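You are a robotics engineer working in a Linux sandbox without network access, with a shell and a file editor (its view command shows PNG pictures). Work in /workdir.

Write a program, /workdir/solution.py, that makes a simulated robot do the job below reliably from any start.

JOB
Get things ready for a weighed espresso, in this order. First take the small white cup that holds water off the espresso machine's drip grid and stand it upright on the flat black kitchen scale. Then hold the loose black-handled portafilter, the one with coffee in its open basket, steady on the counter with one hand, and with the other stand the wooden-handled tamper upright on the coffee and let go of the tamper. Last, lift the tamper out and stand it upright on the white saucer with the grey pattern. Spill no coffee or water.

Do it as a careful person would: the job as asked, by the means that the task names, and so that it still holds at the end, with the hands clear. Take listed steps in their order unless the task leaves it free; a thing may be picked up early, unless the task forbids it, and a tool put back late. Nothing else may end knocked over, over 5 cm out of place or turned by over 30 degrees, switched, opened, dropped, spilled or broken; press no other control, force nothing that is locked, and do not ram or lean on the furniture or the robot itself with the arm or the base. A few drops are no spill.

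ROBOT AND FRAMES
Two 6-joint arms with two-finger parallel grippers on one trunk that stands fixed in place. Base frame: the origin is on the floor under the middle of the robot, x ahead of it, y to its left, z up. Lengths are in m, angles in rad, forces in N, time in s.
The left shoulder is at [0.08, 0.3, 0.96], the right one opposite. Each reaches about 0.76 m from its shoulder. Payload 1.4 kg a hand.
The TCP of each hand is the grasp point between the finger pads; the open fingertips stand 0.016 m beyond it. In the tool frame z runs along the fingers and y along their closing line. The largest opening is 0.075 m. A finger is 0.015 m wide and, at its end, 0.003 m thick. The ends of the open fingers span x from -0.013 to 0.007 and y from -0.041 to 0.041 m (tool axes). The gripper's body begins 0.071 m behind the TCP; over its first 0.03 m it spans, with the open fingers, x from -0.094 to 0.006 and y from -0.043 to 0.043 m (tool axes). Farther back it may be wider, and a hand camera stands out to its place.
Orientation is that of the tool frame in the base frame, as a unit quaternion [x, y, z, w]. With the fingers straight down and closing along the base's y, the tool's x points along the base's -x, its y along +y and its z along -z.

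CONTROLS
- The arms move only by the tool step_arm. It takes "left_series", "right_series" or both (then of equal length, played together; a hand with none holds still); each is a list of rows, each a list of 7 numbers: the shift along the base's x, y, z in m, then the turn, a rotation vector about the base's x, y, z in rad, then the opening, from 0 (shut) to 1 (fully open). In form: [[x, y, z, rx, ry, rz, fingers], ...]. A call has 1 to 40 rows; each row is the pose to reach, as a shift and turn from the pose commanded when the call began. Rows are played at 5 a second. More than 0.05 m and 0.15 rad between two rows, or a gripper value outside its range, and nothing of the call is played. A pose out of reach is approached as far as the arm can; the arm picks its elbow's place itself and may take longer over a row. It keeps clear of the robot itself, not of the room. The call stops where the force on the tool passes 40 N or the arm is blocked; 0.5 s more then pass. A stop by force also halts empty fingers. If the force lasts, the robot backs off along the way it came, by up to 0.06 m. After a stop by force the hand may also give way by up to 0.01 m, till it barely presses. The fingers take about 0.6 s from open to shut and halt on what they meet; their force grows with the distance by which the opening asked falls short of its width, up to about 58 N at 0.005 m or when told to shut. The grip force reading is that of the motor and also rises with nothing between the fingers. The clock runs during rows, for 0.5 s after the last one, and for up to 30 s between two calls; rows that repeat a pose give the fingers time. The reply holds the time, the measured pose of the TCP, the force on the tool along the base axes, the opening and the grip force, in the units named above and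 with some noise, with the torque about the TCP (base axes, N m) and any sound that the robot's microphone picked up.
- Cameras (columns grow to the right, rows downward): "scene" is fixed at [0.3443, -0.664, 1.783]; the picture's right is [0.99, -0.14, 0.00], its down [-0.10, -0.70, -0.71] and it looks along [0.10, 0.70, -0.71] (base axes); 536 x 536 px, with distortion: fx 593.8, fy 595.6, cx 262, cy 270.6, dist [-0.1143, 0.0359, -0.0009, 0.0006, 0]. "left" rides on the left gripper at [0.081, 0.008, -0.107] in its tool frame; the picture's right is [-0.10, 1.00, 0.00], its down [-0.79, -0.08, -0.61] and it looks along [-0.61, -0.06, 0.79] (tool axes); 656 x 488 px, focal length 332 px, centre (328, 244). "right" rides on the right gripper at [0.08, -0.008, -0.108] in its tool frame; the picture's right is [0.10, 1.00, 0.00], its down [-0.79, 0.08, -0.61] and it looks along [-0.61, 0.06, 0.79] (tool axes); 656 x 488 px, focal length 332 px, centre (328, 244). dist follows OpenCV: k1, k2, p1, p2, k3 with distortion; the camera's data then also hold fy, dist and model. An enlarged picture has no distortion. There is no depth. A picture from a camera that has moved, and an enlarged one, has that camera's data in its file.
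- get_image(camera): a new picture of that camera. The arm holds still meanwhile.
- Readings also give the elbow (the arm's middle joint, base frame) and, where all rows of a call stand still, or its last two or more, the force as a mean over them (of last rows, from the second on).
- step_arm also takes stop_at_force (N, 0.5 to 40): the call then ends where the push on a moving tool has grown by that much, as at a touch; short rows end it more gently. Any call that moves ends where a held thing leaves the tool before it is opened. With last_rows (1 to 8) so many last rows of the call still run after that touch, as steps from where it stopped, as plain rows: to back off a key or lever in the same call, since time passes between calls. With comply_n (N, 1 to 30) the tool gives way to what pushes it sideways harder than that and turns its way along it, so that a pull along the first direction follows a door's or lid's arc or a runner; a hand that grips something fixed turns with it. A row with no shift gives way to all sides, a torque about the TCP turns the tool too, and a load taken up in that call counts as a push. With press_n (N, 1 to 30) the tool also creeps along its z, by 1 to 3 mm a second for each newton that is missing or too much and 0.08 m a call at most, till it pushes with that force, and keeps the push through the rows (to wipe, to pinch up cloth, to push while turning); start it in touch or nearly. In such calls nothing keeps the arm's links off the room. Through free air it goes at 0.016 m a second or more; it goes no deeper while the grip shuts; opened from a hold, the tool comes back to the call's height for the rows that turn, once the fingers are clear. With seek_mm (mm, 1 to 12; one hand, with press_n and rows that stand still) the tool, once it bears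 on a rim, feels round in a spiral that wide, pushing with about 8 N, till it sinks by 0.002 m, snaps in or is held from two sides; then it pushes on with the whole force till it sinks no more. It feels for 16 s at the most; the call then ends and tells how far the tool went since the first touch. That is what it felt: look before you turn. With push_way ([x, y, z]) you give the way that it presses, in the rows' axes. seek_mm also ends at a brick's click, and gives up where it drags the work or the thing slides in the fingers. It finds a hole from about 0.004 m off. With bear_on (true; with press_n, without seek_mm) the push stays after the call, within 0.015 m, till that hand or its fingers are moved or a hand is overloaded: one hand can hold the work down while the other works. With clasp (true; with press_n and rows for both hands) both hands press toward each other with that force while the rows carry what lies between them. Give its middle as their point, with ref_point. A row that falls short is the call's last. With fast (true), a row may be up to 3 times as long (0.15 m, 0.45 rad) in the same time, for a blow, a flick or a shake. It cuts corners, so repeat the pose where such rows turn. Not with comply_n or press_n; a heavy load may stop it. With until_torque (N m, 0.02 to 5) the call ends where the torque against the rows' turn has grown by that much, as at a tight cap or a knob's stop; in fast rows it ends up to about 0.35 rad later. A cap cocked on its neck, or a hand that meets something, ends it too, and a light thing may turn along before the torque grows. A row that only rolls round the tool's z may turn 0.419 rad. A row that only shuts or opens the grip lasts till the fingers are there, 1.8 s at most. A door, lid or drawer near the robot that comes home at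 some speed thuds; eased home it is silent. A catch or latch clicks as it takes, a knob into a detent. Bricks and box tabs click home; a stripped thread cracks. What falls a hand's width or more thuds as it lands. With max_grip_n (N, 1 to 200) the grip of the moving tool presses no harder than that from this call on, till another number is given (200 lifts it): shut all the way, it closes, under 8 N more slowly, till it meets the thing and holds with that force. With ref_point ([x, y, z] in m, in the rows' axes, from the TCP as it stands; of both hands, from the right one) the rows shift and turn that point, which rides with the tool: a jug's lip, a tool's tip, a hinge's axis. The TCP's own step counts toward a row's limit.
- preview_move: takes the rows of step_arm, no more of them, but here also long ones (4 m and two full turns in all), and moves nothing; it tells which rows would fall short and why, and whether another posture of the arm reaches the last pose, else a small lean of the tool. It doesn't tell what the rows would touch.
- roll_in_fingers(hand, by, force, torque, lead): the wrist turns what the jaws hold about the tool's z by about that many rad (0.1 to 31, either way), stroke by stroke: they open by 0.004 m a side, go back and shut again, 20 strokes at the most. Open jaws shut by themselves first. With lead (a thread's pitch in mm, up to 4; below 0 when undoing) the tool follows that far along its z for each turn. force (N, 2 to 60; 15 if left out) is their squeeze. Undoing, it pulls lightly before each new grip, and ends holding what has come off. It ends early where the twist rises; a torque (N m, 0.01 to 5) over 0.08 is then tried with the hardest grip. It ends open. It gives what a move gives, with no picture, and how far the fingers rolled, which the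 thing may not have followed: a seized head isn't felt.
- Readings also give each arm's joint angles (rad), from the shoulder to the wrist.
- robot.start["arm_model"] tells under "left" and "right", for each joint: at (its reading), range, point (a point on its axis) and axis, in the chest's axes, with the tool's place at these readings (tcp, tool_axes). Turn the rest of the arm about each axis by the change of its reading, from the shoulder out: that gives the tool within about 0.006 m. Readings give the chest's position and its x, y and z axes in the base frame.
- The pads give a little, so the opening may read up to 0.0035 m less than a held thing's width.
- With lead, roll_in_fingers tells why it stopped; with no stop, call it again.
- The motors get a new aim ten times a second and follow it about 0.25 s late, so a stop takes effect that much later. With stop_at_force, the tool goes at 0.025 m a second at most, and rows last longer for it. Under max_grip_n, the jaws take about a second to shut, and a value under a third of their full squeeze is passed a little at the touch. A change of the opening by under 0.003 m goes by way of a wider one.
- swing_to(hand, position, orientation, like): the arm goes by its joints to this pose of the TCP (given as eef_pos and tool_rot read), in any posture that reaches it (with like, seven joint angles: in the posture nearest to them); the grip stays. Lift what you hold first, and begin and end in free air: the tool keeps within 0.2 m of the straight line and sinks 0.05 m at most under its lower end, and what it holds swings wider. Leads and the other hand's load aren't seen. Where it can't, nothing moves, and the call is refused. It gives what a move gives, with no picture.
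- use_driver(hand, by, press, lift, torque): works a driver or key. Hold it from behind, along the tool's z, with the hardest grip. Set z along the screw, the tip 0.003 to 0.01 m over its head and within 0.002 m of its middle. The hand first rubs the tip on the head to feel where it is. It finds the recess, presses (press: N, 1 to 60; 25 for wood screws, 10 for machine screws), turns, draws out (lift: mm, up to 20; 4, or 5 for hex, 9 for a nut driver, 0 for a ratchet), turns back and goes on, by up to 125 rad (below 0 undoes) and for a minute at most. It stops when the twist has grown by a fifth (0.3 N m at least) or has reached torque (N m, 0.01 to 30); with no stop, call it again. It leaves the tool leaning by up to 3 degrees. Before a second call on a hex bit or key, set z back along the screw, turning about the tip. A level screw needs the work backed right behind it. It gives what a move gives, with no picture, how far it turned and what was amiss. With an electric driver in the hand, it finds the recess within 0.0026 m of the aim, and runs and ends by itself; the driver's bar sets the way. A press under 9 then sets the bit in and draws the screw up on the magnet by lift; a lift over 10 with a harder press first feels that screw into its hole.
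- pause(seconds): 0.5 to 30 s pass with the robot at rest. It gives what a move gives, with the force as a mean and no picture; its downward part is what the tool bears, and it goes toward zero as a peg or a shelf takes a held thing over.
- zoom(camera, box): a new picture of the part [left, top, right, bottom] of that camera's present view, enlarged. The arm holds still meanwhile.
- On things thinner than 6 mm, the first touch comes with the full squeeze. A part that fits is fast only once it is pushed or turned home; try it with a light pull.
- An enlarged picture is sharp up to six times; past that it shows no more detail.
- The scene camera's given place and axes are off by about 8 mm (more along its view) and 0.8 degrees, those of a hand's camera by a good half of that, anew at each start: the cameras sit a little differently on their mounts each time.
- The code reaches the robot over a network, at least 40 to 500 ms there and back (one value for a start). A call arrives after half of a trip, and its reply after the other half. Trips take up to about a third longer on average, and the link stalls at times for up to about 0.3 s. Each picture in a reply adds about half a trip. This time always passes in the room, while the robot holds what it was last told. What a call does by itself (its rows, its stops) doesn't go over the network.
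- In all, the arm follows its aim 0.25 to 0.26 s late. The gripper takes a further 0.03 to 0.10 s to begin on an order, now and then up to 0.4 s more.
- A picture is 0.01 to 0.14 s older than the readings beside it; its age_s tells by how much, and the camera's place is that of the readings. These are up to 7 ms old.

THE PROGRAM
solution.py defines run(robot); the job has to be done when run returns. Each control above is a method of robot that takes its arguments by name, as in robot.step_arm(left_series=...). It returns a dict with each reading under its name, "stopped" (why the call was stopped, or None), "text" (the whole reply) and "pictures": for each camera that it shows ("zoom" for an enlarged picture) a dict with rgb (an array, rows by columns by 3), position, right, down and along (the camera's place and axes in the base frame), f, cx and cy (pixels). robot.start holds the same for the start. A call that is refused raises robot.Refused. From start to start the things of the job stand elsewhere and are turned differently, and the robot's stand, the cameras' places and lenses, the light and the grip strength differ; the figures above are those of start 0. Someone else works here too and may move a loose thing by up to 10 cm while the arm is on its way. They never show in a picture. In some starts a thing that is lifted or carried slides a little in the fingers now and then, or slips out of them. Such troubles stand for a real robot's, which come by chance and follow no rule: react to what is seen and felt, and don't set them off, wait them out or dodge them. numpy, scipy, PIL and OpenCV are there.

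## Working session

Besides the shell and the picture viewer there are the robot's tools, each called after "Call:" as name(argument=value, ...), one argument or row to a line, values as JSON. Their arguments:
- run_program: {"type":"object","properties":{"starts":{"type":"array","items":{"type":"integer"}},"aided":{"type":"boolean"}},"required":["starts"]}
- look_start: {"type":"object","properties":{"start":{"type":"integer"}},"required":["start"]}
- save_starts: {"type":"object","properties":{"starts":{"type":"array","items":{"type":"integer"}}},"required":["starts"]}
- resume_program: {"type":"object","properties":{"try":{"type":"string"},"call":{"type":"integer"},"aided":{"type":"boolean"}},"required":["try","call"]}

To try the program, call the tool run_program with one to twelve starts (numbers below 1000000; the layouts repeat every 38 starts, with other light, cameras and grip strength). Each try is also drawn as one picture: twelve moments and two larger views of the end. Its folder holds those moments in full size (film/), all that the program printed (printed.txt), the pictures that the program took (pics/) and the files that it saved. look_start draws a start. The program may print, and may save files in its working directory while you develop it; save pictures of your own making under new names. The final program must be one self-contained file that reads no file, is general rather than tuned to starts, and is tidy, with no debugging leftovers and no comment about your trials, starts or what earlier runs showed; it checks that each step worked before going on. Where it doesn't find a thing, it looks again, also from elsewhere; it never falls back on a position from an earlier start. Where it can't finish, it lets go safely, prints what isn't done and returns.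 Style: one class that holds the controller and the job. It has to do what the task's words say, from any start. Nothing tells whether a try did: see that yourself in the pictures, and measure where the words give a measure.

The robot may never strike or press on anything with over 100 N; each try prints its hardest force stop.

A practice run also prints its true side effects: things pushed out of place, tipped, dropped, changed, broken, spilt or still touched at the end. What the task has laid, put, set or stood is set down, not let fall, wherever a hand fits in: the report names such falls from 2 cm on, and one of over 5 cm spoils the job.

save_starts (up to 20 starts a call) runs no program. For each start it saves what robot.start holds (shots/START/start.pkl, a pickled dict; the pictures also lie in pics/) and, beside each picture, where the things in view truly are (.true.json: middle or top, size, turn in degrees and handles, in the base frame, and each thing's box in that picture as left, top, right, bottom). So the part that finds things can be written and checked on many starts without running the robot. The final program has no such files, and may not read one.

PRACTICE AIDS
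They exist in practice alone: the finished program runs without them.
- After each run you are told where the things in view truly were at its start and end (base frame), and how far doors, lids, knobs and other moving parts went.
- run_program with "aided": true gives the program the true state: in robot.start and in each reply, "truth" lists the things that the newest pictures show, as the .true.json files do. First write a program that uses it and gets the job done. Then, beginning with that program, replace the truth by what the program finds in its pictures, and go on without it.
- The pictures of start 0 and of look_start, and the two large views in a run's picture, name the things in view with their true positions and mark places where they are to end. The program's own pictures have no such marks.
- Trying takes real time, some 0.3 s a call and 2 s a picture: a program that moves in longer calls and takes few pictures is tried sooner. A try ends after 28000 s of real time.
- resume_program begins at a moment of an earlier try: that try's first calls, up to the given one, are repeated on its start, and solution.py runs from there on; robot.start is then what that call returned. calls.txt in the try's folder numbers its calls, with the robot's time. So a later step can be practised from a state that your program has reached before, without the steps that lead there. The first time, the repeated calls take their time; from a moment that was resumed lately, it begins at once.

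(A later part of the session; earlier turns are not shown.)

```bash
cd /workdir; cat dev/geo.py; cat build.py; cat /tmp/m1.py /tmp/ck.py /tmp/br.sh /tmp/lg.sh; cat dev/mock.py
```

```text
import numpy as np
from scipy.spatial.transform import Rotation

X, Y, Z = np.eye(3)
DEG = np.pi / 180

# The arms: link lengths, joint ranges, and each joint's stiffness and give under its friction.
SIDE = {'left': 1, 'right': -1}
OTHER = {'left': 'right', 'right': 'left'}
UPPER, FORE, ELBOW_BEND, WRIST, TOOL, TOOL_OFFSET = .264, .2523, .2404, .074, .1663, .044
LOW = np.array([-2.583, -1.536, .035, -1.536, .035, -2.06])
HIGH = np.array([3.019, 2.06, 3.054, 1.536, 3.107, 2.06])
PLAY = np.array([.004, .009, .0085, .0085, .005, .005])
STIFFNESS = np.array([80, 80, 80, 10, 10, 10])
OPENING = .075

# Balls that cover the hand: x, y, z in the tool frame and radius. The finger's y counts from its pad.
FINGER_BALLS = np.array([(1, 2, 10, 6), (-3, 2, 0, 9), (-8, 4, -13, 13), (-4, 8, -30, 13), (-24, 8, -30, 14),
                         (-7, 12, -55, 16), (-35, 12, -55, 16), (-60, 12, -62, 16), (-82, 12, -65, 13)]) / 1000
HAND_BALLS = np.array([(x, y, -82, 18) for x in (-12, -44, -78) for y in (-28, 0, 28)]
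                      + [(-44, 0, z, 32) for z in (-110, -135, -160, -185)]
                      + [(x, 0, -124, 9) for x in (0, 18, 36, 54)] + [(84, 0, -111, 14)]) / 1000
FINGERS = 2 * len(FINGER_BALLS)


def norm(v):
    return np.linalg.norm(v, axis=-1)


def unit(v):
    return v / np.maximum(norm(v), 1e-12)[..., None]


def vec(*parts):
    return np.stack(np.broadcast_arrays(*parts), -1).astype(float)


def heading(yaw):
    return vec(np.cos(yaw), np.sin(yaw), 0)


def turn(rotvec):
    rotvec = np.asarray(rotvec, float)
    return Rotation.from_rotvec(rotvec.reshape(-1, 3)).as_matrix().reshape(*rotvec.shape, 3)


def bearing(v):
    return np.arctan2(v[..., 1], v[..., 0])


def rotvec(rot):
    return Rotation.from_matrix(rot).as_rotvec()


def apply(rot, v):
    return np.einsum('...ij,...j->...i', rot, v)


def grid(*axes):
    return [a.ravel() for a in np.meshgrid(*axes, indexing='ij')]


def aim(yaw, pitch):
    """The tool's axes with the fingers pitched below the level, closing level, and the camera underneath."""
    yaw, pitch = np.broadcast_arrays(yaw, pitch)
    z = heading(yaw) * np.cos(pitch)[..., None] - Z * np.sin(pitch)[..., None]
    y = heading(yaw + np.pi / 2)
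    return np.stack([np.cross(y, z), y, z], -1)


def shoulder(hand):
    return vec(.06, .3 * SIDE[hand], .96)


def forward(hand, q):
    """The TCP, the tool's axes and the joints' centres for joint angles q."""
    side, q = SIDE[hand], np.moveaxis(np.asarray(q), -1, 0)
    out = heading(-side * q[0])

    def link(angle):
        return out * np.sin(angle)[..., None] + Z * np.cos(angle)[..., None]

    slope = q[1] + q[2] + q[3]
    root = shoulder(hand) + .02 * out
    elbow = root + UPPER * link(q[1])
    wrist = elbow + FORE * link(q[1] + q[2] - ELBOW_BEND)
    neck = wrist + WRIST * link(slope)
    rot = aim(-side * q[0], slope - np.pi / 2) @ turn(vec(side * (np.pi / 2 - q[4]), 0, 0)) @ turn(vec(0, 0, -side * q[5]))
    tcp = neck + apply(rot, vec(TOOL_OFFSET, 0, TOOL))
    return tcp, rot, (root, elbow, wrist - .245 * link(q[1] + q[2]), wrist, neck, link(slope - np.pi / 2))


def inverse(hand, tcp, rot, offsets=0):
    """The joint angles for a pose, less their offsets, and how far the arm keeps from its limits there, as a gap."""
    side = SIDE[hand]
    neck = tcp - apply(rot, vec(TOOL_OFFSET, 0, TOOL)) - shoulder(hand)
    yaw = np.arctan2(neck[..., 1], neck[..., 0])
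    slope = (np.arctan2((rot[..., 2] * heading(yaw)).sum(-1), rot[..., 2, 2]) + np.pi / 2) % (2 * np.pi) - np.pi / 2
    out, up = norm(neck[..., :2]) - .02 - WRIST * np.sin(slope), neck[..., 2] - WRIST * np.cos(slope)
    span = np.hypot(out, up)
    bend = np.arccos(np.clip((span ** 2 - UPPER ** 2 - FORE ** 2) / (2 * UPPER * FORE), -1, 1))
    lift = np.arctan2(out, up) - np.arctan2(FORE * np.sin(bend), UPPER + FORE * np.cos(bend))
    rest = np.swapaxes(aim(yaw, slope - np.pi / 2), -1, -2) @ rot
    q = vec(-side * yaw, lift, bend + ELBOW_BEND, slope - lift - bend - ELBOW_BEND,
            np.pi / 2 - side * np.arctan2(-rest[..., 1, 2], rest[..., 2, 2]),
            -side * np.arctan2(-rest[..., 0, 1], rest[..., 0, 0])) - offsets
    ranges = np.minimum(q - LOW, HIGH - q).min(-1)
    stretch = UPPER + FORE - span + .065 * ((q[..., 2] - ELBOW_BEND) ** 2 - bend ** 2)
    return q, np.min([3 * (stretch - .005), .2 * ranges, norm(neck[..., :2]) - .06, .2 * (1.3 - abs(q[..., 4] - np.pi / 2))], 0)


def jacobian(hand, q):
    """How the TCP shifts and the tool turns with each joint."""
    (tcp, rot, _), (tcps, rots, _) = forward(hand, q), forward(hand, q + 1e-5 * np.eye(6))
    return np.c_[tcps - tcp, rotvec(rots @ rot.T)].T / 1e-5


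def sag(hand, q, weight):
    """How far the joints give way under a weight at the TCP."""
    return weight * jacobian(hand, q)[2] / STIFFNESS


def eased(path):
    """A path of joint angles, slowed where the elbow is nearly straight: the hand strays if it is rushed there."""
    times = np.r_[0, np.cumsum(np.maximum(1, abs(np.diff(1 / np.maximum(path[:, 2] - ELBOW_BEND, .15))) / .08))]
    return np.stack([np.interp(np.linspace(0, times[-1], round(times[-1]) + 1)[1:], times, angles) for angles in path.T], 1)


def balls(hand, q, width):
    """Centres and radii of the balls that cover the fingers, the hand and the arm, in that order."""
    tcp, rot, (root, elbow, heel, wrist, neck, back) = forward(hand, q)
    finger = FINGER_BALLS + (0, width / 2, 0, 0)
    tool = np.r_[finger, finger * (1, -1, 1, 1), HAND_BALLS]
    arm = [(neck + .05 * back, .038), (neck + .07 * back, .038), (wrist, .045), ((wrist + neck) / 2, .042), (elbow, .045)]
    arm += [(heel + (wrist - heel) * t, .038) for t in (0, .2, .4, .6, .8)]
    arm += [(root + (elbow - root) * t, .038) for t in (.3, .55, .8)]
    centres = tcp[..., None, :] + tool[:, :3] @ np.swapaxes(rot, -1, -2)
    return np.concatenate([centres, np.stack([c for c, _ in arm], -2)], -2), np.r_[tool[:, 3], [r for _, r in arm]]


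def block(low, high):
    low, high = np.array(low, float), np.array(high, float)
    return (low + high) / 2, np.eye(3), abs(high - low) / 2, 0.


def rod(a, b, radius):
    a, b = np.array(a, float), np.array(b, float)
    z = unit(b - a)
    x = unit(np.cross(z, (.6, .8, .1)))
    return (a + b) / 2, np.c_[x, np.cross(z, x), z], vec(0, 0, norm(b - a) / 2), radius


def distance(solid, points):
    """The signed distance from a block, a rod or a ball."""
    centre, axes, half, radius = solid
    if half is None:
        return norm(points - centre) - radius
    d = abs((points - centre) @ axes) - half
    side = np.hypot(np.maximum(d[..., 0], 0), np.maximum(d[..., 1], 0)) + np.minimum(np.maximum(d[..., 0], d[..., 1]), 0) - radius
    return np.hypot(np.maximum(side, 0), np.maximum(d[..., 2], 0)) + np.minimum(np.maximum(side, d[..., 2]), 0)
"Assembles the single-file program from the development modules."
import re, sys
src = {n: open(f'/workdir/dev/{n}.py').read() for n in ('geo', 'see', 'things', 'core', 'job')}
def body(s): return re.sub(r'^(from \S+ import .*|import .*)\n', '', s, flags=re.M).strip('\n') + '\n'
src = {n: body(s) for n, s in src.items()}
core_top, core_class = src['core'].split('class Core:\n')
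job_top, job_class = src['job'].split('class Job(Core):\n')
HEAD = '''"""Gets things ready for a weighed espresso.

The cup goes from the drip grid onto the scale. One hand then holds the portafilter while the other stands the tamper on
the coffee and lets go, and last the tamper goes onto the saucer. Things are found by laying edge models on the pictures.
"""
from contextlib import suppress
from functools import partial
from itertools import combinations, product
from types import SimpleNamespace

import cv2
import numpy as np
from scipy.sparse.csgraph import dijkstra
from scipy.spatial.transform import Rotation

'''
text = (HEAD + src['geo'] + '\n\n' + src['see'] + '\n\n' + src['things'] + '\n' + core_top.split('class Trouble')[0].rstrip('\n') + '\n\n\n' + job_top.rstrip('\n')
        + '\n\n\nclass Trouble' + core_top.split('class Trouble')[1] + 'class Barista:\n    """The controller and the job."""\n\n' + core_class + job_class
        + '\n\ndef run(robot):\n    Barista(robot).work()\n')
text = re.sub(r'    def note\(self, \*a\):\n        pass\n\n', '', text)
text = re.sub(r'^ *self\.(log|show|note)\(.*\n', '', text, flags=re.M)
text = re.sub(r',\n *dbg=.*\n', ')\n', text).replace(" rgb=picture['rgb'],", '')
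compile(text, 'solution.py', 'exec')
open(sys.argv[1], 'w').write(text)
print(len(text.splitlines()), 'lines,', sum(len(l) > 130 for l in text.splitlines()), 'long')
import sys,io,contextlib; sys.path.insert(0,'/tmp/snap')
from mock import *
from job import *
for n in map(int,sys.argv[1:]):
    b=mocked(Job,n); t=time.time(); o=io.StringIO(); way=b.way
    def w(hand,goal):
        c=way(hand,goal); l=b.load(hand)
        P=[between(a,e,np.linspace(0,1,int(stride(a,e)/.006)+2)) for a,e in zip(c,c[1:])]; P=tuple(map(np.concatenate,zip(*P)))
        g=b.clearance(hand,*P,l); r=b.joints(hand,*P)[1]; phys=g[g<r-1e-6]
        if len(phys) and phys.min()<.012: b.log('tight',hand[0],l and l[0],'%d/%d/%d'%(g[0]*1e3,phys.min()*1e3,g[-1]*1e3),nearest(b,hand,*among(P,np.where(g<r-1e-6,g,1).argmin()),l))
        return c
    b.way=w
    with contextlib.redirect_stdout(o): b.work()
    print(n,'FAIL' if 'Not done' in o.getvalue() else 'OK','%.0fs'%(time.time()-t),b.robot.n,'calls',b.robot.rows,'rows'); print('    '+' | '.join(l for l in b.lines if not l.startswith(('miss','bring','take'))).replace('portafilter','pf').replace('pitch ','p').replace('plan ','').replace(' None','')[:1800],flush=True)
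import sys,pickle; sys.path.insert(0,'/workdir/dev')
from debug import *
from job import *
def load(run,call):
    with open(f'/workdir/runs/{run}/ck.pkl','rb') as f:
        while True:
            n,d,T,pan=pickle.load(f)
            if n>=call: break
    b=Job.__new__(Job); b.__dict__.update(d); b.log=print; b.T=T
    return b
#!/bin/bash
# very brief log
for r in "$@"; do echo "== $r"; /tmp/lg.sh $r | grep -v '^\*\* down\|^hold' | python -c "
import sys,re
prev={}
for l in sys.stdin:
    l=l.strip()
    if l.startswith('**'):
        it=dict(re.findall(r'(cup|pf|tamper) (\[.*?\] y\S+ t\S+)',l)); ch=[k+' '+v for k,v in it.items() if prev.get(k)!=v]; prev.update(it)
        l=l.split()[1]+' '+' '.join(ch)
    l=re.sub(r'(\d\.\d{3})\d+',r'\1',l).replace('np.float64','').replace('np.int64','').replace(', ',' ').replace('0.','.')
    print(l,end=' | ')
print()"; done
#!/bin/bash
# brief log: lg.sh run [verbose]
f=/workdir/runs/$1*/log.txt
if [ "$2" = v ]; then cat $f | sed 's/ sd \[.*//; s/espresso cup/cup/; s/portafilter/pf/g; s/\[q[0-9.]* v[0-9.]*\] \[q[0-9.]* v[0-9.]*\] \[/[/; s/  */ /g' | cut -c1-170
else grep -v '^   #\|^     ->\|^  see\|^miss\|^take\|^bring' $f | sed 's/espresso cup/cup/; s/portafilter/pf/g; s/  */ /g' | cut -c1-170; fi
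"A kinematic stand-in for the robot, to check planning only."
from debug import *
from truth import layout
class Fake:
    Refused=ValueError
    def __init__(s,n):
        s.start=pickle.load(open(f'/workdir/shots/{n}/start.pkl','rb')); s.r={k:v for k,v in s.start.items() if k!='pictures'}; s.n=0; s.rows=0
    def step_arm(s,**a):
        h='left' if 'left_series' in a else 'right'; rows=np.array(a[h+'_series']); row=rows[-1]; s.n+=1; s.rows+=len(rows)
        d=np.diff(np.r_[np.zeros((1,7)),rows],axis=0); assert len(rows)<=40 and norm(d[:,:3]).max()<=.05 and norm(d[:,3:6]).max()<=.15,(norm(d[:,:3]).max(),norm(d[:,3:6]).max())
        if not hasattr(s,'cmd'): s.cmd={k:(np.array(s.r[k+'_eef_pos']),Rotation.from_quat(s.r[k+'_tool_rot']).as_matrix()) for k in SIDE}
        p,R=s.cmd[h]; p,R=s.cmd[h]=p+row[:3],turn(row[3:6])@R
        q=inverse(h,p,R)[0]; q0=inverse(h,np.array(s.r[h+'_eef_pos']),Rotation.from_quat(s.r[h+'_tool_rot']).as_matrix())[0]
        q=q-s.job.lag[h]; p,R,_=forward(h,q)
        s.r.update({h+'_eef_pos':p,h+'_tool_rot':Rotation.from_matrix(R).as_quat(),h+'_joint angles':np.insert(q,2,0),h+'_gripper_width':row[6]*OPENING,'stopped':None})
        return dict(s.r)
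    def pause(s,seconds): return dict(s.r)
def mocked(Base,n,verbose=False):
    class M(Base):
        def log(s,*a):
            s.lines.append(' '.join(map(str,a)))
            if verbose: print(*a)
        def show(s,*a): pass
        def seated(s): return True
        def orient(s,*a): return 1
        def view(s,camera,picture=None): return SimpleNamespace(camera=camera)
        def look(s,*a,**k): return True
        def survey(s,first):
            for h in SIDE: s.park(h)
        def fingers(s,hand,width,force=200):
            s.opening[hand]=width/OPENING
            if width==0:
                name=min(('cup','tamper','portafilter'),key=lambda n:min(distance(x,s.pose(hand)[0]) for x in posed(THINGS[n].solids,*s.pose(n))))
                s.opening[hand]=np.mean(THINGS[name].width)/OPENING
            s.send(hand,[[0]*6+[s.opening[hand]]])
        def touch_down(s,hand,height): s.move(hand,s.pose(hand)[0]-height*Z,within=.0005); return True
    f=Fake(n); M.lines=[]; b=M(f); f.job=b; W=layout(n)
    for name,p,y in (('cup',W['cup'],-98*DEG),('tamper',W['tamper'],0),('saucer',W['saucer'],0),('scale',W['scale']-.018*Z,0),('portafilter',W['basket'],W['yaw']),('machine',W['o']+(.783,.07,.905),0)):
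        b.put(name,p,turn(y*Z),.003)
    return b
def nearest(b,hand,place,rot,load):
    c,r=balls(hand,inverse(hand,place,rot)[0],b.width(hand)); kind=['finger']*FINGERS+['hand']*len(HAND_BALLS)+['arm']*(len(r)-FINGERS-len(HAND_BALLS))
    low=np.where(np.arange(len(r))<FINGERS,.012,0)
    if load: c=np.r_[c,place+load[1]@rot.T]; r=np.r_[r,np.zeros(len(load[1]))]; kind+=['load']*len(load[1]); low=np.r_[low,np.full(len(load[1]),.014)]
    S=[(n+str(i),s) for n in THINGS if not(load and n==load[0]) and n!='machine' for i,s in enumerate(posed(THINGS[n].solids,*b.pose(n)))]+[('room%d'%i,s) for i,s in enumerate(posed(ROOM,*b.pose('machine')))]+[('other',s) for s in b.spheres(OTHER[hand])]+[('trunk',s) for s in b.solids(list(THINGS))[:2]]
    o=[((distance(s,c)-r).min(),n,kind[(distance(s,c)-r).argmin()]) for n,s in S]; g=distance(b.counter(),c)-r+low; o.append((g.min(),'counter',kind[g.argmin()]))
    return '%s-%s'%min(o)[1:]
```

```bash
cd /workdir; sed -n 238,250p dev/job.py; cp dev/*.py /tmp/snap/; OMP_NUM_THREADS=1 python /tmp/m1.py 10 24; /tmp/lg.sh 031_start211 v | grep -n '^\*\* in\|REL\|TROUBLE' | cut -c1-220
```

```text
    def locate(self, views, name, matches):
        """Looks for a thing where it should be, then round about, then wherever it may have stood at first."""
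        home = name not in self.belief or abs(self.pose(name)[0][2] - COUNTER - THINGS[name].height) < .012
        if name in self.belief and not (home and THINGS[name].witnesses > 1):
            if any([self.look(view, name) for view in views]) or any(self.look(view, name, True) for view in views):
                return True
        return home and (name == 'machine' or 'machine' in self.belief) and self.find(views, name, matches)

    def survey(self, first):
        """Finds every thing, looking from further places while one is missing."""
        missing = {name: [] for name in THINGS if name != 'machine' or name not in self.belief}
        for outward, pitch in LOOKOUTS[first:] + LOOKOUTS[:first]:
10 OK 36s 70 calls 661 rows
    cup left [0.393 0.45  0.905] 0.0170 p7 | cup left 0.0191 p37 | hold 0.024 | tamper left 0.0236 p42 | tamper left 0.0241 p32 | off [[0. 0. 0.]
 [0. 0. 0.]]
24 OK 33s 71 calls 665 rows
    cup left [0.393 0.55  0.905] 0.0176 p5 | cup left 0.0191 p37 | hold 0.025 | tamper left 0.0247 p52 | tamper left 0.0244 p42 | off [[0. 0. 0.]
 [0. 0. 0.]]
96:TROUBLE the left arm was stopped in row 16 (left hand): the held thing left the tool; the commanded pose is now the measured one
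282:TROUBLE the tamper is not where it was
359:TROUBLE the left arm was stopped in row 13 (left hand): the held thing left the tool; the commanded pose is now the measured one
457:** in cup [0.481, 0.17, 0.95] y-77 t0 pf [0.476, -0.154, 0.938] y-30 t2 tamper [0.512, -0.091, 1.016] y125 t2
464:REL [ 3.0421 -0.3597 -1.9539] [ 1.9427 0.6136 -0.9879]
473:** in cup [0.481, 0.17, 0.95] y-77 t0 pf [0.476, -0.153, 0.938] y-30 t2 tamper [0.51, -0.09, 1.016] y125 t1
480:REL [ 3.1214 -1.7276 -2.6936] [ 1.1453 -0.3999 -1.9979]
490:** in cup [0.481, 0.17, 0.95] y-77 t0 pf [0.476, -0.153, 0.938] y-30 t2 tamper [0.51, -0.09, 1.017] y125 t1
497:REL [ 3.1834 -2.1103 -2.6234] [ 1.843 -0.012 -1.9997]
507:** in cup [0.481, 0.17, 0.95] y-77 t0 pf [0.476, -0.153, 0.938] y-30 t2 tamper [0.51, -0.09, 1.015] y125 t2
514:REL [ 1.9557 -0.717 -1.9485] [ 0.8178 0.2297 -1.9853]
517:TROUBLE the tamper does not go into the basket
637:** in cup [0.481, 0.17, 0.95] y-77 t0 pf [0.476, -0.153, 0.938] y-30 t2 tamper [0.511, -0.091, 1.012] y145 t1
646:REL [ 1.6272 -1.3108 -8.9596] [ 1.8162 -0.851 -7.9838]
653:REL [ 2.1427 -0.4408 -7.5209] [ 1.4943 1.3089 -7.9639]
687:TROUBLE the left arm was stopped in row 11 (left hand): the held thing left the tool; the commanded pose is now the measured one
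826:TROUBLE the tamper is not to be found
936:TROUBLE the tamper is not to be found
1056:TROUBLE the tamper is not to be found
```

```bash
cd /workdir; /tmp/lg.sh 031_start211 v | sed -n '405,520p' | cut -c1-190; echo; /tmp/lg.sh 031_start211 v | sed -n '605,655p' | cut -c1-190
```

```text
take tamper left (np.int64(5), np.int64(18)) 0.0293
 #152 t407.2 l n26 d [ 36.8 -435. -65.7] p [0.3185, -0.0104, 1.0672] F [-1.9, 2.2, -1.8] w 0.0751 0.0 
 see 139 (#153) left tamper [q0.86 v0.61] d [-0.1 2.8 -0.6] r [ 3. 0.8 16.9]
 -> [ 0.3734 -0.0727 0.9061] err [-0.3 -1.3 1.1] tilt [-0.4 0.5] cam b [ 2.4 2. -8.1] w [ 1. -1.9 0.1]
take tamper left (np.int64(5), np.int64(18)) 0.0293
 #154 t412.6 l n11 d [ 19.6 -22. -60.6] p [0.3387, -0.0359, 1.0141] F [0.4, 1.0, 1.1] w 0.0751 0.1 
 see 140 (#155) left tamper [q0.78 v1.00] d [-0.9 1.1 -1.2] r [ 0.5 0.3 -6.5]
 see 141 (#155) left tamper [q0.79 v1.00] d [-1. 1.2 -1.2] r [ 0.5 0.3 -2.3]
 -> [ 0.3732 -0.0723 0.9059] err [-0.5 -1. 0.9] tilt [-0.2 0.5] cam b [ 2.4 1.3 -6.9] w [ 1.2 -1.9 0.1]
miss [ 1.2555 0.9267 60.453 ]
 #156 t416.3 l n6 d [ 20.3 -19.2 -11.6] p [0.3551, -0.0537, 0.9961] F [-3.0, 2.9, -1.8] w 0.0751 0.1 
 see 142 (#157) left tamper [q0.81 v1.00] d [ 2.2 0.9 -0.4] r [ 0.2 -0.2 2.5]
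 -> [ 0.3735 -0.072 0.9057] err [-0.3 -0.9 0.7] tilt [-0.1 0.3] cam b [ 0.5 0.2 -6.8] w [ 1.3 -2. 0.6]
miss [ 0.3964 2.1035 30.8125]
 #158 t420.2 l n6 d [ 18.3 -17.1 -18.2] p [0.373, -0.0711, 0.9779] F [-4.2, 3.0, -0.3] w 0.0751 0.1 
 see 143 (#159) left tamper [q0.80 v1.00] d [ 0.1 0.8 -0.4] r [ 0.5 0.2 -1.7]
 see 144 (#159) left tamper [q0.77 v1.00] d [ 0.2 0.6 -0.4] r [0.3 0. 4.8]
 -> [ 0.3735 -0.0718 0.9057] err [-0.3 -0.8 0.7] tilt [0.1 0.3] cam b [ 0.1 -0.5 -6.5] w [ 1.4 -2. 0.7]
miss [0.1438 0.3396 0.0671]
 #160 t423.7 l n2 d [0. 0. 0.] p [0.3734, -0.0713, 0.9785] F [-3.6, 3.3, 0.0] w 0.0416 50.7 {'max_grip_n': 200} 
** taken cup [0.481, 0.17, 0.95] y-77 t0 pf [0.476, -0.154, 0.938] y-30 t2 tamper [0.374, -0.071, 0.948] y115 t0
 #161 t427.1 l n14 d [ 5.1 -6.3 69.8] p [0.3748, -0.0717, 1.0104] F [-0.3, -0.7, -6.1] w 0.0416 51.5 
 see 145 (#162) left tamper [q0.84 v0.86] d [ 1.2 -3.2 -1.3] r [-1.2 -1. 5.3]
 -> [ 0.375 -0.074 0.9369] err [ 1. -1.7 1.9] tilt [-0.4 0.2] cam b [ 0. -0.2 -6.3] w [ 1.3 -2. 0.7]
** lifted cup [0.481, 0.17, 0.95] y-77 t0 pf [0.476, -0.154, 0.938] y-30 t2 tamper [0.374, -0.072, 0.978] y115 t0
bring [ 49.2156 -10. ] 0.0244
 #163 t430.5 l n9 d [ 53.8 -21. 60.5] p [0.4264, -0.0929, 1.0734] F [-7.3, 7.2, -7.3] w 0.0416 51.1 
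 see 146 (#164) left tamper [q0.85 v0.86] d [-0.5 0.5 0.1] r [-0.6 0.3 3.6]
 -> [ 0.4353 -0.1025 1.0013] err [ 1.4 -0.4 1.6] tilt [-9.7 -3.4] cam b [-0.4 -0.5 -6.2] w [ 1.5 -1.7 1.1]
 see 147 (#165) left pf [q0.71 v0.52] d [ 2.2 -2. 3.5] r [ 1.1 -0.4 1.4]
 see 148 (#165) left pf [q0.74 v0.48] d [ 2. -2.1 3.9] r [ 0.7 -1.6 1. ]
 -> [ 0.5138 -0.0907 0.9706] err [ 2.8 1.3 -2.4] tilt [-0.8 -2.7] cam b [-1.4 1.3 -9. ] w [ 1.3 -1.5 1.1]
 #166 t435.5 l n9 d [77.5 12.7 -2.5] p [0.5043, -0.0827, 1.0732] F [-5.2, 3.5, -5.5] w 0.0416 50.7 
 see 149 (#167) left tamper [q0.85 v0.86] d [ 0.2 -0.5 0.2] r [-0.7 -0.2 2.9]
 -> [ 0.5117 -0.0915 0.9983] err [-0.1 1.5 -1.4] tilt [-9.7 -3.4] cam b [-1.6 0.3 -9.1] w [ 1.3 -1.4 1.1]
 #168 t438.1 l n5 d [ 6.5 -3.3 -16.8] p [0.5111, -0.0853, 1.06] F [-2.7, 2.3, -2.5] w 0.0416 51.1 
 see 150 (#169) left tamper [q0.87 v0.86] d [ 0.6 -0.2 -0.5] r [-0.1 -0.5 -2.1]
 -> [ 0.5185 -0.0942 0.9848] err [-0.3 0.9 -1.9] tilt [-9.8 -3.2] cam b [-1.7 0.3 -9.1] w [ 1.3 -1.3 1.1]
 see 151 (#169) left pf [q1.01 v0.31] d [-3.5 -0.1 1.2] r [ 0.3 -0.9 0.3]
 -> [ 0.5132 -0.0906 0.9707] err [ 2.2 1.4 -2.3] tilt [-0.6 -2.4] cam b [ 0.8 0.7 -10. ] w [ 1.3 -1.3 1. ]
 #170 t440.8 l n3 d [-7.6 -1.5 7.1] p [0.5087, -0.086, 1.0574] F [3.7, -3.0, -1.6] w 0.0416 50.3 
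 see 152 (#171) left tamper [q0.88 v0.86] d [ 0. -0.1 -0. ] r [-0.4 0.3 2.7]
 -> [ 0.5184 -0.0942 0.9812] err [-0.2 -0.3 -1.5] tilt [-9.5 -3.1] cam b [ 0.8 0.7 -10. ] w [ 1.3 -1.3 0.9]
 see 153 (#171) left pf [q0.99 v0.35] d [-2.5 -1.7 1.1] r [-0.3 -0.5 -1.4]
 -> [ 0.513 -0.0907 0.9707] err [ 2. 1.3 -2.3] tilt [-0.5 -2.5] cam b [ 2.1 1.7 -10.6] w [ 1.2 -1.3 0.9]
 #172 t443.6 l n2 d [-3. -0.9 0.1] p [0.5058, -0.0881, 1.0527] F [4.6, -4.1, -1.9] w 0.0416 50.8 
 #173 t444.8 l n3 d [-0.3 2. 9.3] p [0.5045, -0.0862, 1.0536] F [1.3, -0.6, -5.3] w 0.0416 51.7 
 see 154 (#174) left tamper [q0.91 v0.86] d [-0.1 -0. -0.1] r [-0.1 0.2 1. ]
 -> [ 0.5149 -0.0925 0.9765] err [ 1.7 0.9 -2. ] tilt [-8.6 -2.9] cam b [ 2.1 1.8 -10.6] w [ 1.2 -1.3 0.9]
 see 155 (#174) left pf [q0.97 v0.35] d [-0.9 -0.3 0.9] r [-0.3 -0.5 -1.2]
 -> [ 0.513 -0.0907 0.9707] err [ 2. 1.3 -2.3] tilt [-0.5 -2.5] cam b [ 2.6 2.1 -11.1] w [ 1.2 -1.2 1. ]
 #175 t452.7 l n29 d [ 8.2 -7. -30.3] p [0.5106, -0.0906, 1.0476] F [-5.4, 4.9, -6.7] w 0.0416 50.5 
** in cup [0.481, 0.17, 0.95] y-77 t0 pf [0.476, -0.154, 0.938] y-30 t2 tamper [0.512, -0.091, 1.016] y125 t2
 #176 t455.1 l n9 d [ -7.9 7. -36.3] p [0.511, -0.0908, 1.0451] F [3.6, -3.7, 3.7] w 0.0416 50.8 
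** down 0.0025 of 0.0080 cup [0.481, 0.17, 0.95] y-77 t0 pf [0.476, -0.153, 0.938] y-30 t2 tamper [0.512, -0.091, 1.015] y125 t2
 see 156 (#177) left tamper [q0.88 v0.69] d [-1.2 1.3 0.2] r [ 0.8 0.9 -3.1]
 -> [ 0.5148 -0.0901 0.9668] err [ 1.9 1.3 -5.2] tilt [-1.1 -0.9] cam b [ 2.4 2.2 -10.9] w [ 1.3 -1.2 0.7]
 see 157 (#177) left pf [q0.83 v0.49] d [-1.5 1.3 -1.9] r [ 0.3 -0.2 -0.3]
 -> [ 0.513 -0.0907 0.9707] err [ 2. 1.3 -2.3] tilt [-0.5 -2.5] cam b [ 3.6 1.3 -8.9] w [ 1.2 -1.2 0.7]
REL [ 3.0421 -0.3597 -1.9539] [ 1.9427 0.6136 -0.9879]
 #178 t459.5 l n12 d [ 7.2 -6.4 48.2] p [0.5102, -0.0912, 1.0588] F [-5.9, 5.3, -6.2] w 0.0416 51.1 
 #179 t462.1 l n10 d [-5.9 7.8 13.2] p [0.5052, -0.0862, 1.0549] F [5.1, -4.7, -2.0] w 0.0416 50.4 
 #180 t463.3 l n3 d [-3.1 -2.2 6.8] p [0.5043, -0.0867, 1.0594] F [4.1, -3.0, -2.6] w 0.0416 50.0 
 see 158 (#181) left tamper [q0.85 v0.86] d [ 0.6 -0.6 0.2] r [ 0.2 -0.8 -2.6]
 -> [ 0.5174 -0.094 0.984 ] err [ 3.4 -0.4 -0.7] tilt [-9.4 -3.8] cam b [ 3.8 1.2 -9.2] w [ 1.2 -1.2 1.1]
 see 159 (#181) left pf [q1.05 v0.32] d [ 0.9 -1.2 2.3] r [-0.1 -0.4 -0.1]
 -> [ 0.513 -0.0907 0.9707] err [ 2. 1.3 -2.3] tilt [-0.5 -2.5] cam b [ 3.3 2.1 -11.5] w [ 1.2 -1. 1.1]
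 #182 t471.9 l n32 d [ 10.7 -3.3 -32. ] p [0.5096, -0.0889, 1.0478] F [-6.6, 5.4, -6.9] w 0.0416 50.1 
** in cup [0.481, 0.17, 0.95] y-77 t0 pf [0.476, -0.153, 0.938] y-30 t2 tamper [0.51, -0.09, 1.016] y125 t1
 #183 t474.3 l n9 d [ -7.9 7. -36.3] p [0.513, -0.0904, 1.0444] F [-0.8, 0.7, -1.7] w 0.0416 50.1 
** down 0.0034 of 0.0080 cup [0.481, 0.17, 0.95] y-77 t0 pf [0.476, -0.153, 0.938] y-30 t2 tamper [0.512, -0.092, 1.014] y125 t2
 see 160 (#184) left tamper [q0.87 v0.67] d [-3.1 2.8 -0.1] r [ 2.3 3.1 -4.2]
 -> [ 0.5165 -0.0902 0.9655] err [ 4.3 2.3 -5.5] tilt [-0.7 0.1] cam b [ 3.1 2.1 -11.2] w [ 1.3 -1.1 0.8]
 see 161 (#184) left pf [q0.83 v0.47] d [ 0.3 2.5 -2.5] r [-0.4 -0.4 -1.5]
 -> [ 0.513 -0.0906 0.9707] err [ 2. 1.4 -2.3] tilt [-0.5 -2.4] cam b [ 2.9 -0.2 -8.8] w [ 1.4 -1. 1. ]
REL [ 3.1214 -1.7276 -2.6936] [ 1.1453 -0.3999 -1.9979]
 #185 t478.6 l n12 d [ 7.3 -6.4 48.7] p [0.5105, -0.0885, 1.0602] F [-6.1, 5.7, -7.3] w 0.0416 50.9 
 #186 t479.8 l n3 d [ 1.4 -2.5 18.8] p [0.5138, -0.0927, 1.0664] F [1.2, -2.6, -3.7] w 0.0416 50.5 
 #187 t482.4 l n10 d [-10.5 8.9 -8.8] p [0.5041, -0.0852, 1.0521] F [5.2, -4.5, -2.2] w 0.0416 50.5 
 #188 t483.9 l n4 d [ 1. 1.6 10. ] p [0.5045, -0.0839, 1.0582] F [3.0, -2.3, -3.7] w 0.0416 50.4 
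 see 162 (#189) left tamper [q0.87 v0.85] d [-1.1 1. 0.3] r [0.7 0.4 0. ]
 -> [ 0.5156 -0.092 0.9828] err [3.2 0.4 0.2] tilt [-8.6 -3.2] cam b [ 3.1 -0.2 -9.2] w [ 1.3 -1. 1.4]
 see 163 (#189) left pf [q0.99 v0.35] d [ 1.1 -0.4 2.4] r [0.1 0. 0.8]
 -> [ 0.5131 -0.0906 0.9707] err [ 2.1 1.4 -2.3] tilt [-0.5 -2.4] cam b [ 2.2 0. -11.6] w [ 1.3 -0.9 1.3]
 #190 t492.4 l n31 d [ 6.4 -11.3 -30.2] p [0.5086, -0.09, 1.0486] F [-5.0, 4.5, -5.9] w 0.0416 50.5 
** in cup [0.481, 0.17, 0.95] y-77 t0 pf [0.476, -0.153, 0.938] y-30 t2 tamper [0.51, -0.09, 1.017] y125 t1
 #191 t494.8 l n9 d [ -8. 7.2 -37.6] p [0.5123, -0.0932, 1.0448] F [4.3, -2.8, 3.0] w 0.0416 50.7 
** down 0.0038 of 0.0080 cup [0.481, 0.17, 0.95] y-77 t0 pf [0.476, -0.153, 0.938] y-30 t2 tamper [0.513, -0.092, 1.014] y125 t4
 see 164 (#192) left tamper [q0.85 v0.64] d [-4.6 4.1 -0. ] r [ 3.4 4.2 -0.9]
 -> [ 0.5139 -0.094 0.966 ] err [ 0.9 -2. -5. ] tilt [0. 0.1] cam b [ 2. 0. -11.3] w [ 1.4 -0.9 1. ]
 see 165 (#192) left pf [q0.85 v0.35] d [-2.6 -1.4 -2.1] r [-0.1 -0.3 -0.4]
 -> [ 0.5131 -0.0906 0.9706] err [ 2.1 1.4 -2.4] tilt [-0.6 -2.5] cam b [ 4.6 1.3 -9.2] w [ 1.4 -0.8 0.9]
REL [ 3.1834 -2.1103 -2.6234] [ 1.843 -0.012 -1.9997]
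 #193 t499.8 l n12 d [ 7.3 -6.6 50.3] p [0.5088, -0.09, 1.0583] F [-5.0, 4.2, -6.3] w 0.0416 50.9 
 #194 t501.2 l n4 d [ 3.8 -5.5 11.3] p [0.5128, -0.0956, 1.0687] F [-5.6, 5.4, -7.2] w 0.0416 50.3 
 #195 t503.8 l n10 d [-12. 13.1 -0.4] p [0.5028, -0.0856, 1.0541] F [4.8, -3.7, -2.9] w 0.0416 50.7 
 #196 t505.0 l n3 d [ 2.1 -1.1 16.4] p [0.5046, -0.0865, 1.0621] F [2.6, -2.4, -4.5] w 0.0416 50.8 
 see 166 (#197) left tamper [q0.88 v0.84] d [-0. 0.8 0.2] r [0.2 0.6 4.4]
 -> [ 0.5183 -0.0932 0.9862] err [ 3.5 1.3 -0.4] tilt [-9.2 -3.5] cam b [ 4.8 1.3 -9.6] w [ 1.3 -0.7 1.3]
 see 167 (#197) left pf [q0.91 v0.30] d [1. 0.5 2.2] r [-0.5 -0. -1.5]
 -> [ 0.5131 -0.0906 0.9706] err [ 2.1 1.4 -2.4] tilt [-0.6 -2.5] cam b [ 4. 0.9 -11.8] w [ 1.3 -0.6 1.5]
 #198 t513.9 l n33 d [ 6.4 -6.5 -41.9] p [0.5084, -0.0891, 1.0475] F [-5.2, 4.8, -5.5] w 0.0416 50.1 
** in cup [0.481, 0.17, 0.95] y-77 t0 pf [0.476, -0.153, 0.938] y-30 t2 tamper [0.51, -0.09, 1.015] y125 t2
 #199 t516.4 l n9 d [ -8.2 7.3 -39.3] p [0.5089, -0.0905, 1.045] F [4.1, -1.8, 4.6] w 0.0416 50.7 
** down 0.0025 of 0.0080 cup [0.481, 0.17, 0.95] y-77 t0 pf [0.476, -0.153, 0.938] y-30 t2 tamper [0.511, -0.091, 1.014] y125 t2
 see 168 (#200) left tamper [q0.89 v0.65] d [ 0.2 -0.4 0.1] r [ 0.1 -0.1 -3. ]
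 -> [ 0.514 -0.0919 0.9663] err [ 2.1 -0.2 -4.7] tilt [-1.4 -0.5] cam b [ 3.8 1. -11.5] w [ 1.4 -0.7 1.2]
 see 169 (#200) left pf [q0.86 v0.34] d [-1.2 -0.6 -2.5] r [0.2 0. 0.3]
 -> [ 0.5131 -0.0906 0.9706] err [ 2.1 1.4 -2.4] tilt [-0.7 -2.5] cam b [ 5. 1.6 -9.1] w [ 1.4 -0.7 1.1]
REL [ 1.9557 -0.717 -1.9485] [ 0.8178 0.2297 -1.9853]
 #201 t520.7 l n12 d [ 7.5 -6.7 51.3] p [0.5082, -0.0894, 1.0571] F [-4.6, 4.1, -6.4] w 0.0416 50.4 
 #202 t522.1 l n4 d [-1.3 1.4 18.8] p [0.5087, -0.0898, 1.0624] F [0.1, 1.4, -4.7] w 0.0416 50.7 
TROUBLE the tamper does not go into the basket
bring [68.0642 0. ] 0.0240
 #203 t534.7 l n16 d [-48.8 87.9 -73.1] p [0.4561, -0.0032, 0.9999] F [-1.0, -0.9, -4.1] w 0.0413 49.5 
 see 170 (#204) left tamper [q0.88 v0.84] d [-0.5 2.7 -7.3] r [2.1 0.5 1. ]

 see 197 (#236) left tamper [q0.68 v1.00] d [ 1.2 -0.4 -0.6] r [-0.5 -1. 0.5]
 -> [ 0.4534 -0.0009 0.904 ] err [-0.3 3. -1. ] tilt [0.5 0.1] cam b [-1.1 3.5 -6.4] w [ 2.2 -1.5 0.2]
miss [0.1843 0.569 1.1672]
 #237 t605.0 l n2 d [0. 0. 0.] p [0.4564, -0.0061, 0.9802] F [-0.9, 1.3, 0.4] w 0.0421 50.8 {'max_grip_n': 200} 
** taken cup [0.481, 0.17, 0.95] y-77 t0 pf [0.476, -0.153, 0.938] y-30 t2 tamper [0.454, -0.004, 0.948] y146 t0
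 #238 t608.4 l n14 d [ 6.2 -4.9 71.2] p [0.4558, -0.0044, 1.0085] F [0.4, -0.1, -6.1] w 0.0421 51.2 
 see 198 (#239) left tamper [q0.83 v0.86] d [ 0.8 -1.5 0.1] r [-1. -1.6 3.4]
 -> [0.4522 0.0003 0.9325] err [-0.5 3.2 0.4] tilt [0.4 0.2] cam b [-1.1 3.6 -6.5] w [ 2.2 -1.4 0.1]
** lifted cup [0.481, 0.17, 0.95] y-77 t0 pf [0.476, -0.153, 0.938] y-30 t2 tamper [0.453, -0.003, 0.975] y146 t1
bring [ 49.183 -10. ] 0.0244
 #240 t612.3 l n10 d [48.5 -4.4 65.9] p [0.5026, -0.0079, 1.0786] F [-3.3, 2.5, -4.2] w 0.0421 50.9 
 see 199 (#241) left tamper [q0.94 v0.86] d [-0.1 -0.2 0. ] r [ 0. -0.7 -0.1]
 -> [ 0.5094 -0.0125 1.0027] err [-1.7 2.4 0. ] tilt [-10.4 -1.3] cam b [-0.7 2.4 -7. ] w [ 2. -1.3 0.5]
 see 200 (#242) left pf [q0.69 v0.52] d [-2. -0.8 1.5] r [-0.4 -0. -0.6]
 see 201 (#242) left pf [q0.74 v0.52] d [ 2.4 -10.4 -2. ] r [-3.5 -0.5 -9. ]
 -> [ 0.5114 -0.0918 0.9705] err [ 0.4 0.2 -2.5] tilt [-0.1 -3. ] cam b [-1.2 5. -6.1] w [ 2.6 -1.3 1. ]
 #243 t617.0 l n9 d [ 0.4 -81.7 -7.5] p [0.5064, -0.0895, 1.0729] F [-4.4, 5.0, -6.0] w 0.0418 50.0 
 see 202 (#244) left tamper [q0.82 v0.86] d [-0. 0.2 -0.5] r [-0.6 -0.2 3.9]
 -> [ 0.5118 -0.0911 0.9979] err [-2.2 4.7 2.2] tilt [-10.2 -1.2] cam b [-1.6 5. -5.7] w [ 2.6 -1.4 1. ]
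 #245 t619.4 l n5 d [ 3.2 -5.6 -16.5] p [0.5098, -0.0942, 1.0605] F [-0.1, -0.3, -0.8] w 0.0418 49.5 
 see 203 (#246) left tamper [q0.85 v0.86] d [-0.5 0.8 -0.1] r [0.1 0.2 2. ]
 -> [ 0.5143 -0.0961 0.9853] err [-2.3 4. 2.6] tilt [-10.1 -0.4] cam b [-1.6 4.9 -5.7] w [ 2.6 -1.4 1. ]
 see 204 (#246) left pf [q1.09 v0.14] d [-3.5 6.5 4.8] r [ 0.8 -1.1 -1.7]
 -> [ 0.5109 -0.0909 0.9707] err [-0.1 1.1 -2.3] tilt [-0. -2.6] cam b [-0.1 2.3 -9.5] w [ 2.2 -1.3 0.9]
 #247 t622.0 l n3 d [ 1.6 11. 9.4] p [0.5127, -0.0894, 1.0581] F [3.7, -4.4, -2.2] w 0.0418 49.9 
 #248 t623.2 l n3 d [-10.3 -4.5 -2.2] p [0.5064, -0.0907, 1.055] F [2.3, -1.8, -3.2] w 0.0418 50.1 
 #249 t624.4 l n3 d [ 9.2 3.9 16.6] p [0.5099, -0.088, 1.0602] F [-0.8, -0.3, -6.1] w 0.0418 49.8 
 see 205 (#250) left tamper [q0.85 v0.86] d [-0.2 0.1 0. ] r [0.1 0.1 0.3]
 -> [ 0.516 -0.092 0.9813] err [ 1.2 3.7 -0.4] tilt [-9.9 -0.9] cam b [-0.1 2.3 -9.5] w [ 2.2 -1.3 0.9]
 see 206 (#250) left pf [q1.00 v0.24] d [0.9 4. 1.9] r [ 0. -1. 3.6]
 -> [ 0.5106 -0.0904 0.9708] err [-0.4 1.6 -2.2] tilt [ 0.3 -2.5] cam b [ -0.8 -0.3 -10.9] w [ 2.2 -1.2 0.7]
 #251 t633.0 l n31 d [ 6.1 -4.5 -38.7] p [0.5142, -0.0909, 1.0463] F [-6.1, 5.4, -6.9] w 0.0418 50.3 
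** in cup [0.481, 0.17, 0.95] y-77 t0 pf [0.476, -0.153, 0.938] y-30 t2 tamper [0.511, -0.091, 1.012] y145 t1
 #252 t635.4 l n9 d [ -7.9 7. -37. ] p [0.5155, -0.0917, 1.0411] F [-2.7, 1.9, -1.4] w 0.0418 49.8 
** down 0.0052 of 0.0080 cup [0.481, 0.17, 0.95] y-77 t0 pf [0.476, -0.153, 0.938] y-30 t2 tamper [0.512, -0.092, 1.008] y145 t0
 #253 t637.0 l n5 d [ 0. -0. -8.] p [0.5152, -0.0919, 1.0406] F [-2.4, 0.6, 0.9] w 0.0418 49.5 
** down 0.0005 of 0.0080 cup [0.481, 0.17, 0.95] y-77 t0 pf [0.476, -0.153, 0.938] y-30 t2 tamper [0.512, -0.092, 1.008] y145 t0
 see 207 (#254) left tamper [q0.90 v0.38] d [-3.2 3.1 0. ] r [ 2.5 2.5 -1.6]
 -> [ 0.5113 -0.091 0.9595] err [-1.5 1.7 -5.5] tilt [-1.5 -0.1] cam b [ -1. -0.2 -10.6] w [ 2.3 -1.2 0.4]
 see 208 (#254) left pf [q0.90 v0.39] d [-1.3 0.9 -2.3] r [ 0.9 -0.1 2.7]
 -> [ 0.5106 -0.0903 0.9708] err [-0.4 1.7 -2.2] tilt [ 0.1 -2.4] cam b [-0. -0.7 -8.3] w [ 2.2 -1.2 0.2]
REL [ 1.6272 -1.3108 -8.9596] [ 1.8162 -0.851 -7.9838]
 #255 t640.6 l n2 d [0. 0. 0.] p [0.515, -0.0924, 1.0413] F [0.4, 0.8, 0.3] w 0.0748 0.0 {'max_grip_n': 200} 
 #256 t643.2 l n10 d [-38.5 30.7 26.6] p [0.4797, -0.0617, 1.0531] F [4.1, -3.5, 1.4] w 0.0748 0.0 
 #257 t644.6 l n4 d [ 4. -4. 28.5] p [0.4808, -0.0637, 1.0729] F [0.4, -0.7, -0.8] w 0.0748 0.1 
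 see 209 (#258) left tamper [q0.82 v0.80] d [0.6 1.1 2.3] r [-1.4 0.3 -8. ]
 -> [ 0.5127 -0.0908 0.9633] err [ 0.2 -0.1 -1.8] tilt [-2.1 1. ] cam b [ 0.2 -0.5 -9.1] w [ 2.2 -1.1 0.2]
** stood cup [0.481, 0.17, 0.95] y-77 t0 pf [0.476, -0.153, 0.938] y-30 t2 tamper [0.512, -0.089, 1.008] y146 t2
REL [ 2.1427 -0.4408 -7.5209] [ 1.4943 1.3089 -7.9639]
plan tamper left [ 0.389 -0.1 0.905] 0.0245 pitch 37
take tamper left (np.int64(5), np.int64(19)) 0.0294
```

```bash
cd /workdir; /tmp/lg.sh 031_start211 v | sed -n '676,720p' | cut -c1-190; ls runs/031_start211/pics | tail -40 | tr '\n' ' '; tail -5 runs/031_start211/calls.txt; grep -n "tamper" runs/031_start211/log.txt | tail -3 | cut -c1-250
```

```text
 #270 t674.9 l n3 d [ 7.3 -7.3 5.5] p [0.5159, -0.0904, 1.0456] F [0.7, -0.3, 1.8] w 0.0748 0.1 
 #271 t676.1 l n3 d [-9.6 6.2 -8. ] p [0.5085, -0.0854, 1.0265] F [6.1, -4.2, 2.4] w 0.0748 0.1 
 #272 t677.3 l n3 d [ 6.2 -7.3 20.1] p [0.5129, -0.0912, 1.0444] F [-0.6, 1.8, -1.8] w 0.0748 0.1 
 #273 t678.5 l n3 d [ -1.1 10.8 -17.3] p [0.5111, -0.0856, 1.0336] F [4.2, -3.7, 1.6] w 0.0748 0.0 
 see 215 (#274) left tamper [q0.73 v0.61] d [0.5 2. 0.4] r [-0.7 -0.9 -1.3]
 see 216 (#274) left tamper [q0.74 v0.61] d [ 1.7 1.5 -0.5] r [-0.1 -0.6 0. ]
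 -> [ 0.5135 -0.0911 0.963 ] err [ 0.5 0.2 -2. ] tilt [-3.1 1.2] cam b [-0.8 -0.1 -8.8] w [ 2.6 -1.3 0.1]
miss [-3.8451 -0.1745 -1.0946]
 #275 t682.5 l n2 d [0. 0. 0.] p [0.5113, -0.0855, 1.0336] F [4.2, -4.1, 1.7] w 0.0418 51.0 {'max_grip_n': 200} 
** taken cup [0.481, 0.17, 0.95] y-77 t0 pf [0.476, -0.153, 0.938] y-30 t2 tamper [0.512, -0.09, 1.008] y146 t2
 #276 t685.2 l n16 d [ 9. -7.8 63.7] p [0.5184, -0.092, 1.0965] F [3.6, -2.4, 2.5] w 0.0 39.0 stopped in row 11 (left hand): the held thing left the tool; the commanded p
TROUBLE the left arm was stopped in row 11 (left hand): the held thing left the tool; the commanded pose is now the measured one
 #277 t686.8 l n2 d [0. 0. 0.] p [0.518, -0.0913, 1.101] F [-1.3, 0.9, -1.1] w 0.0751 0.0 {'max_grip_n': 200} 
 #278 t689.7 l n11 d [-38.5 32. 29. ] p [0.4827, -0.0615, 1.1225] F [3.7, -3.1, 2.7] w 0.0751 0.1 
 see 217 (#279) left tamper [q0.22 v0.56] d [-43.7 -68.6 9.4] r [ 3.5 -10.2 12.4]
 see 218 (#279) left tamper [q0.40 v0.37] d [-71.7 -73.6 8.1] r [1.1 1.8 1.6]
 see 219 (#280) scene tamper 
 see 220 (#280) scene tamper 
 see 221 (#279) left tamper [q0.42 v0.35] d [-69.2 -81.1 4.5] r [ 1. 2.7 -35.9]
 see 222 (#279) left tamper [q0.33 v0.66] d [-79.6 -56.8 12.5] r [1.8 7.2 2.1]
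 see 223 (#279) left tamper [q0.26 v0.95] d [ 9.9 48.2 62.2] r [ 1.5 1.2 -0.6]
 see 224 (#279) left tamper [q0.40 v0.35] d [ 5.6 94.5 21.6] r [ 3.9 0.4 -0.3]
 see 225 (#279) left tamper [q0.39 v0.35] d [ 5.7 93.2 21.7] r [ 2.8 -0.7 -0.8]
 see 226 (#280) scene tamper 
 see 227 (#280) scene tamper 
 see 228 (#280) scene tamper [q0.58 v0.33] d [-83. 52. -64.6] r [-0.2 1.4 0.2]
 see 229 (#280) scene tamper [q0.48 v0.32] d [-86.4 24.7 -34.1] r [ 0.1 1.4 -3.2]
 see 230 (#280) scene tamper [q0.63 v0.32] d [-90.6 -8.8 3.8] r [-0.3 1.2 1.2]
 -> [ 0.4406 -0.1011 0.9539] err [ 3.4 -106.2 66.9] tilt [-0. -0.2] cam b [ -0. -21.6 7.7] w [1. 0. 0.]
** stood cup [0.481, 0.17, 0.95] y-77 t0 pf [0.476, -0.153, 0.938] y-30 t2 tamper [0.437, 0.005, 0.93] y-129 t96
 #281 t697.4 r n2 d [0. 0. 0.] p [0.4499, -0.1978, 0.9416] F [0.4, 0.2, 1.0] w 0.0751 0.0 {'max_grip_n': 200} 
 #282 t700.0 r n10 d [-15.7 -33.2 53.2] p [0.4333, -0.2299, 0.9867] F [-0.2, 1.3, -2.1] w 0.0751 0.1 
** stood cup [0.481, 0.17, 0.95] y-77 t0 pf [0.476, -0.153, 0.938] y-30 t2 tamper [0.437, 0.005, 0.93] y-129 t96
 #283 t705.4 l n24 d [-172. 357.6 19.9] p [0.3101, 0.2978, 1.1439] F [0.7, -1.6, -1.1] w 0.0751 0.1 
 #284 t708.9 r n14 d [-124.5 -71.4 145. ] p [0.3095, -0.3004, 1.1397] F [-1.5, 0.2, -2.6] w 0.0751 0.0 
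 see 231 (#285) scene scale [q0.92 v0.92] d [ 0. 5.9 -3.6] r [ 0.3 -0.6 -0.2]
 -> [0.4604 0.1815 0.9045] err [ 0.4 1.5 -0.5] tilt [ 0. -0.1] cam b [ 0.1 -21.6 8. ] w [1. 0. 0.]
 see 232 (#286) left scale [q0.77 v0.84] d [ 2.2 -0.2 -9.8] r [ 0.2 -0.2 0.1]
 -> [0.4605 0.1815 0.9044] err [ 0.5 1.5 -0.6] tilt [ 0. -0.1] cam b [-1.6 2.5 -1.7] w [ 2.4 0.3 -0.8]
 see 233 (#285) scene saucer [q1.00 v1.00] d [ 0.1 0.2 -0.4] r [ 0.5 -0.3 0.9]
 -> [ 0.521 -0.354 0.905] err [-0. 2. 0.] tilt [-0. 0.] cam b [ 0.1 -21.4 8.1] w [1. 0. 0.]
 see 234 (#287) right saucer [q1.00 v1.00] d [ 1.3 -1.4 -2.9] r [ 0.5 -0.5 0.8]
 -> [ 0.5212 -0.354 0.905 ] err [0.2 2. 0. ] tilt [-0. 0.] cam b [ 1.2 1.4 -5.7] w [ 0.1 1.8 -1.5]
 see 235 (#285) scene tamper [q0.39 v1.00] d [ 8.6 -7.6 15.1] r [ 8.9 -7.2 2.1]
 see 236 (#285) scene tamper [q0.30 v1.00] d [ 15.4 61.9 -15.1] r [ -4.9 -4.8 -12.7]
374_left.json 374_left.png 375_right.json 375_right.png 378_scene.json 378_scene.png 379_left.json 379_left.png 380_right.json 380_right.png 383_scene.json 383_scene.png 384_left.json 384_left.png 385_right.json 385_right.png 388_scene.json 388_scene.png 389_left.json 389_left.png 390_right.json 390_right.png 393_scene.json 393_scene.png 394_left.json 394_left.png 395_right.json 395_right.png 398_scene.json 398_scene.png 399_left.json 399_left.png 400_right.json 400_right.png 403_scene.json 403_scene.png 404_left.json 404_left.png 405_right.json 405_right.png 370 916.4 s get_image
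371 916.5 s get_image
372 916.7 s get_image
373 929.3 s step_arm
374 931.9 s step_arm
1054:  see 513 (#372) right tamper [q0.38 v0.36] [q0.61 v0.36] [q0.55 v0.40] d [-24.3 -53.2 -23.4] r [ 0.8 -0.1  2.5] sd [12.1  9.   1.7]
1055:  see 514 (#372) right tamper [q0.45 v0.44] [q0.50 v0.46] [q0.40 v0.49] d [-128.6 -119.5   55.7] r [-1.  -0.7 -0.7] sd [2.1 2.1 0.4]
1056:TROUBLE the tamper is not to be found
```

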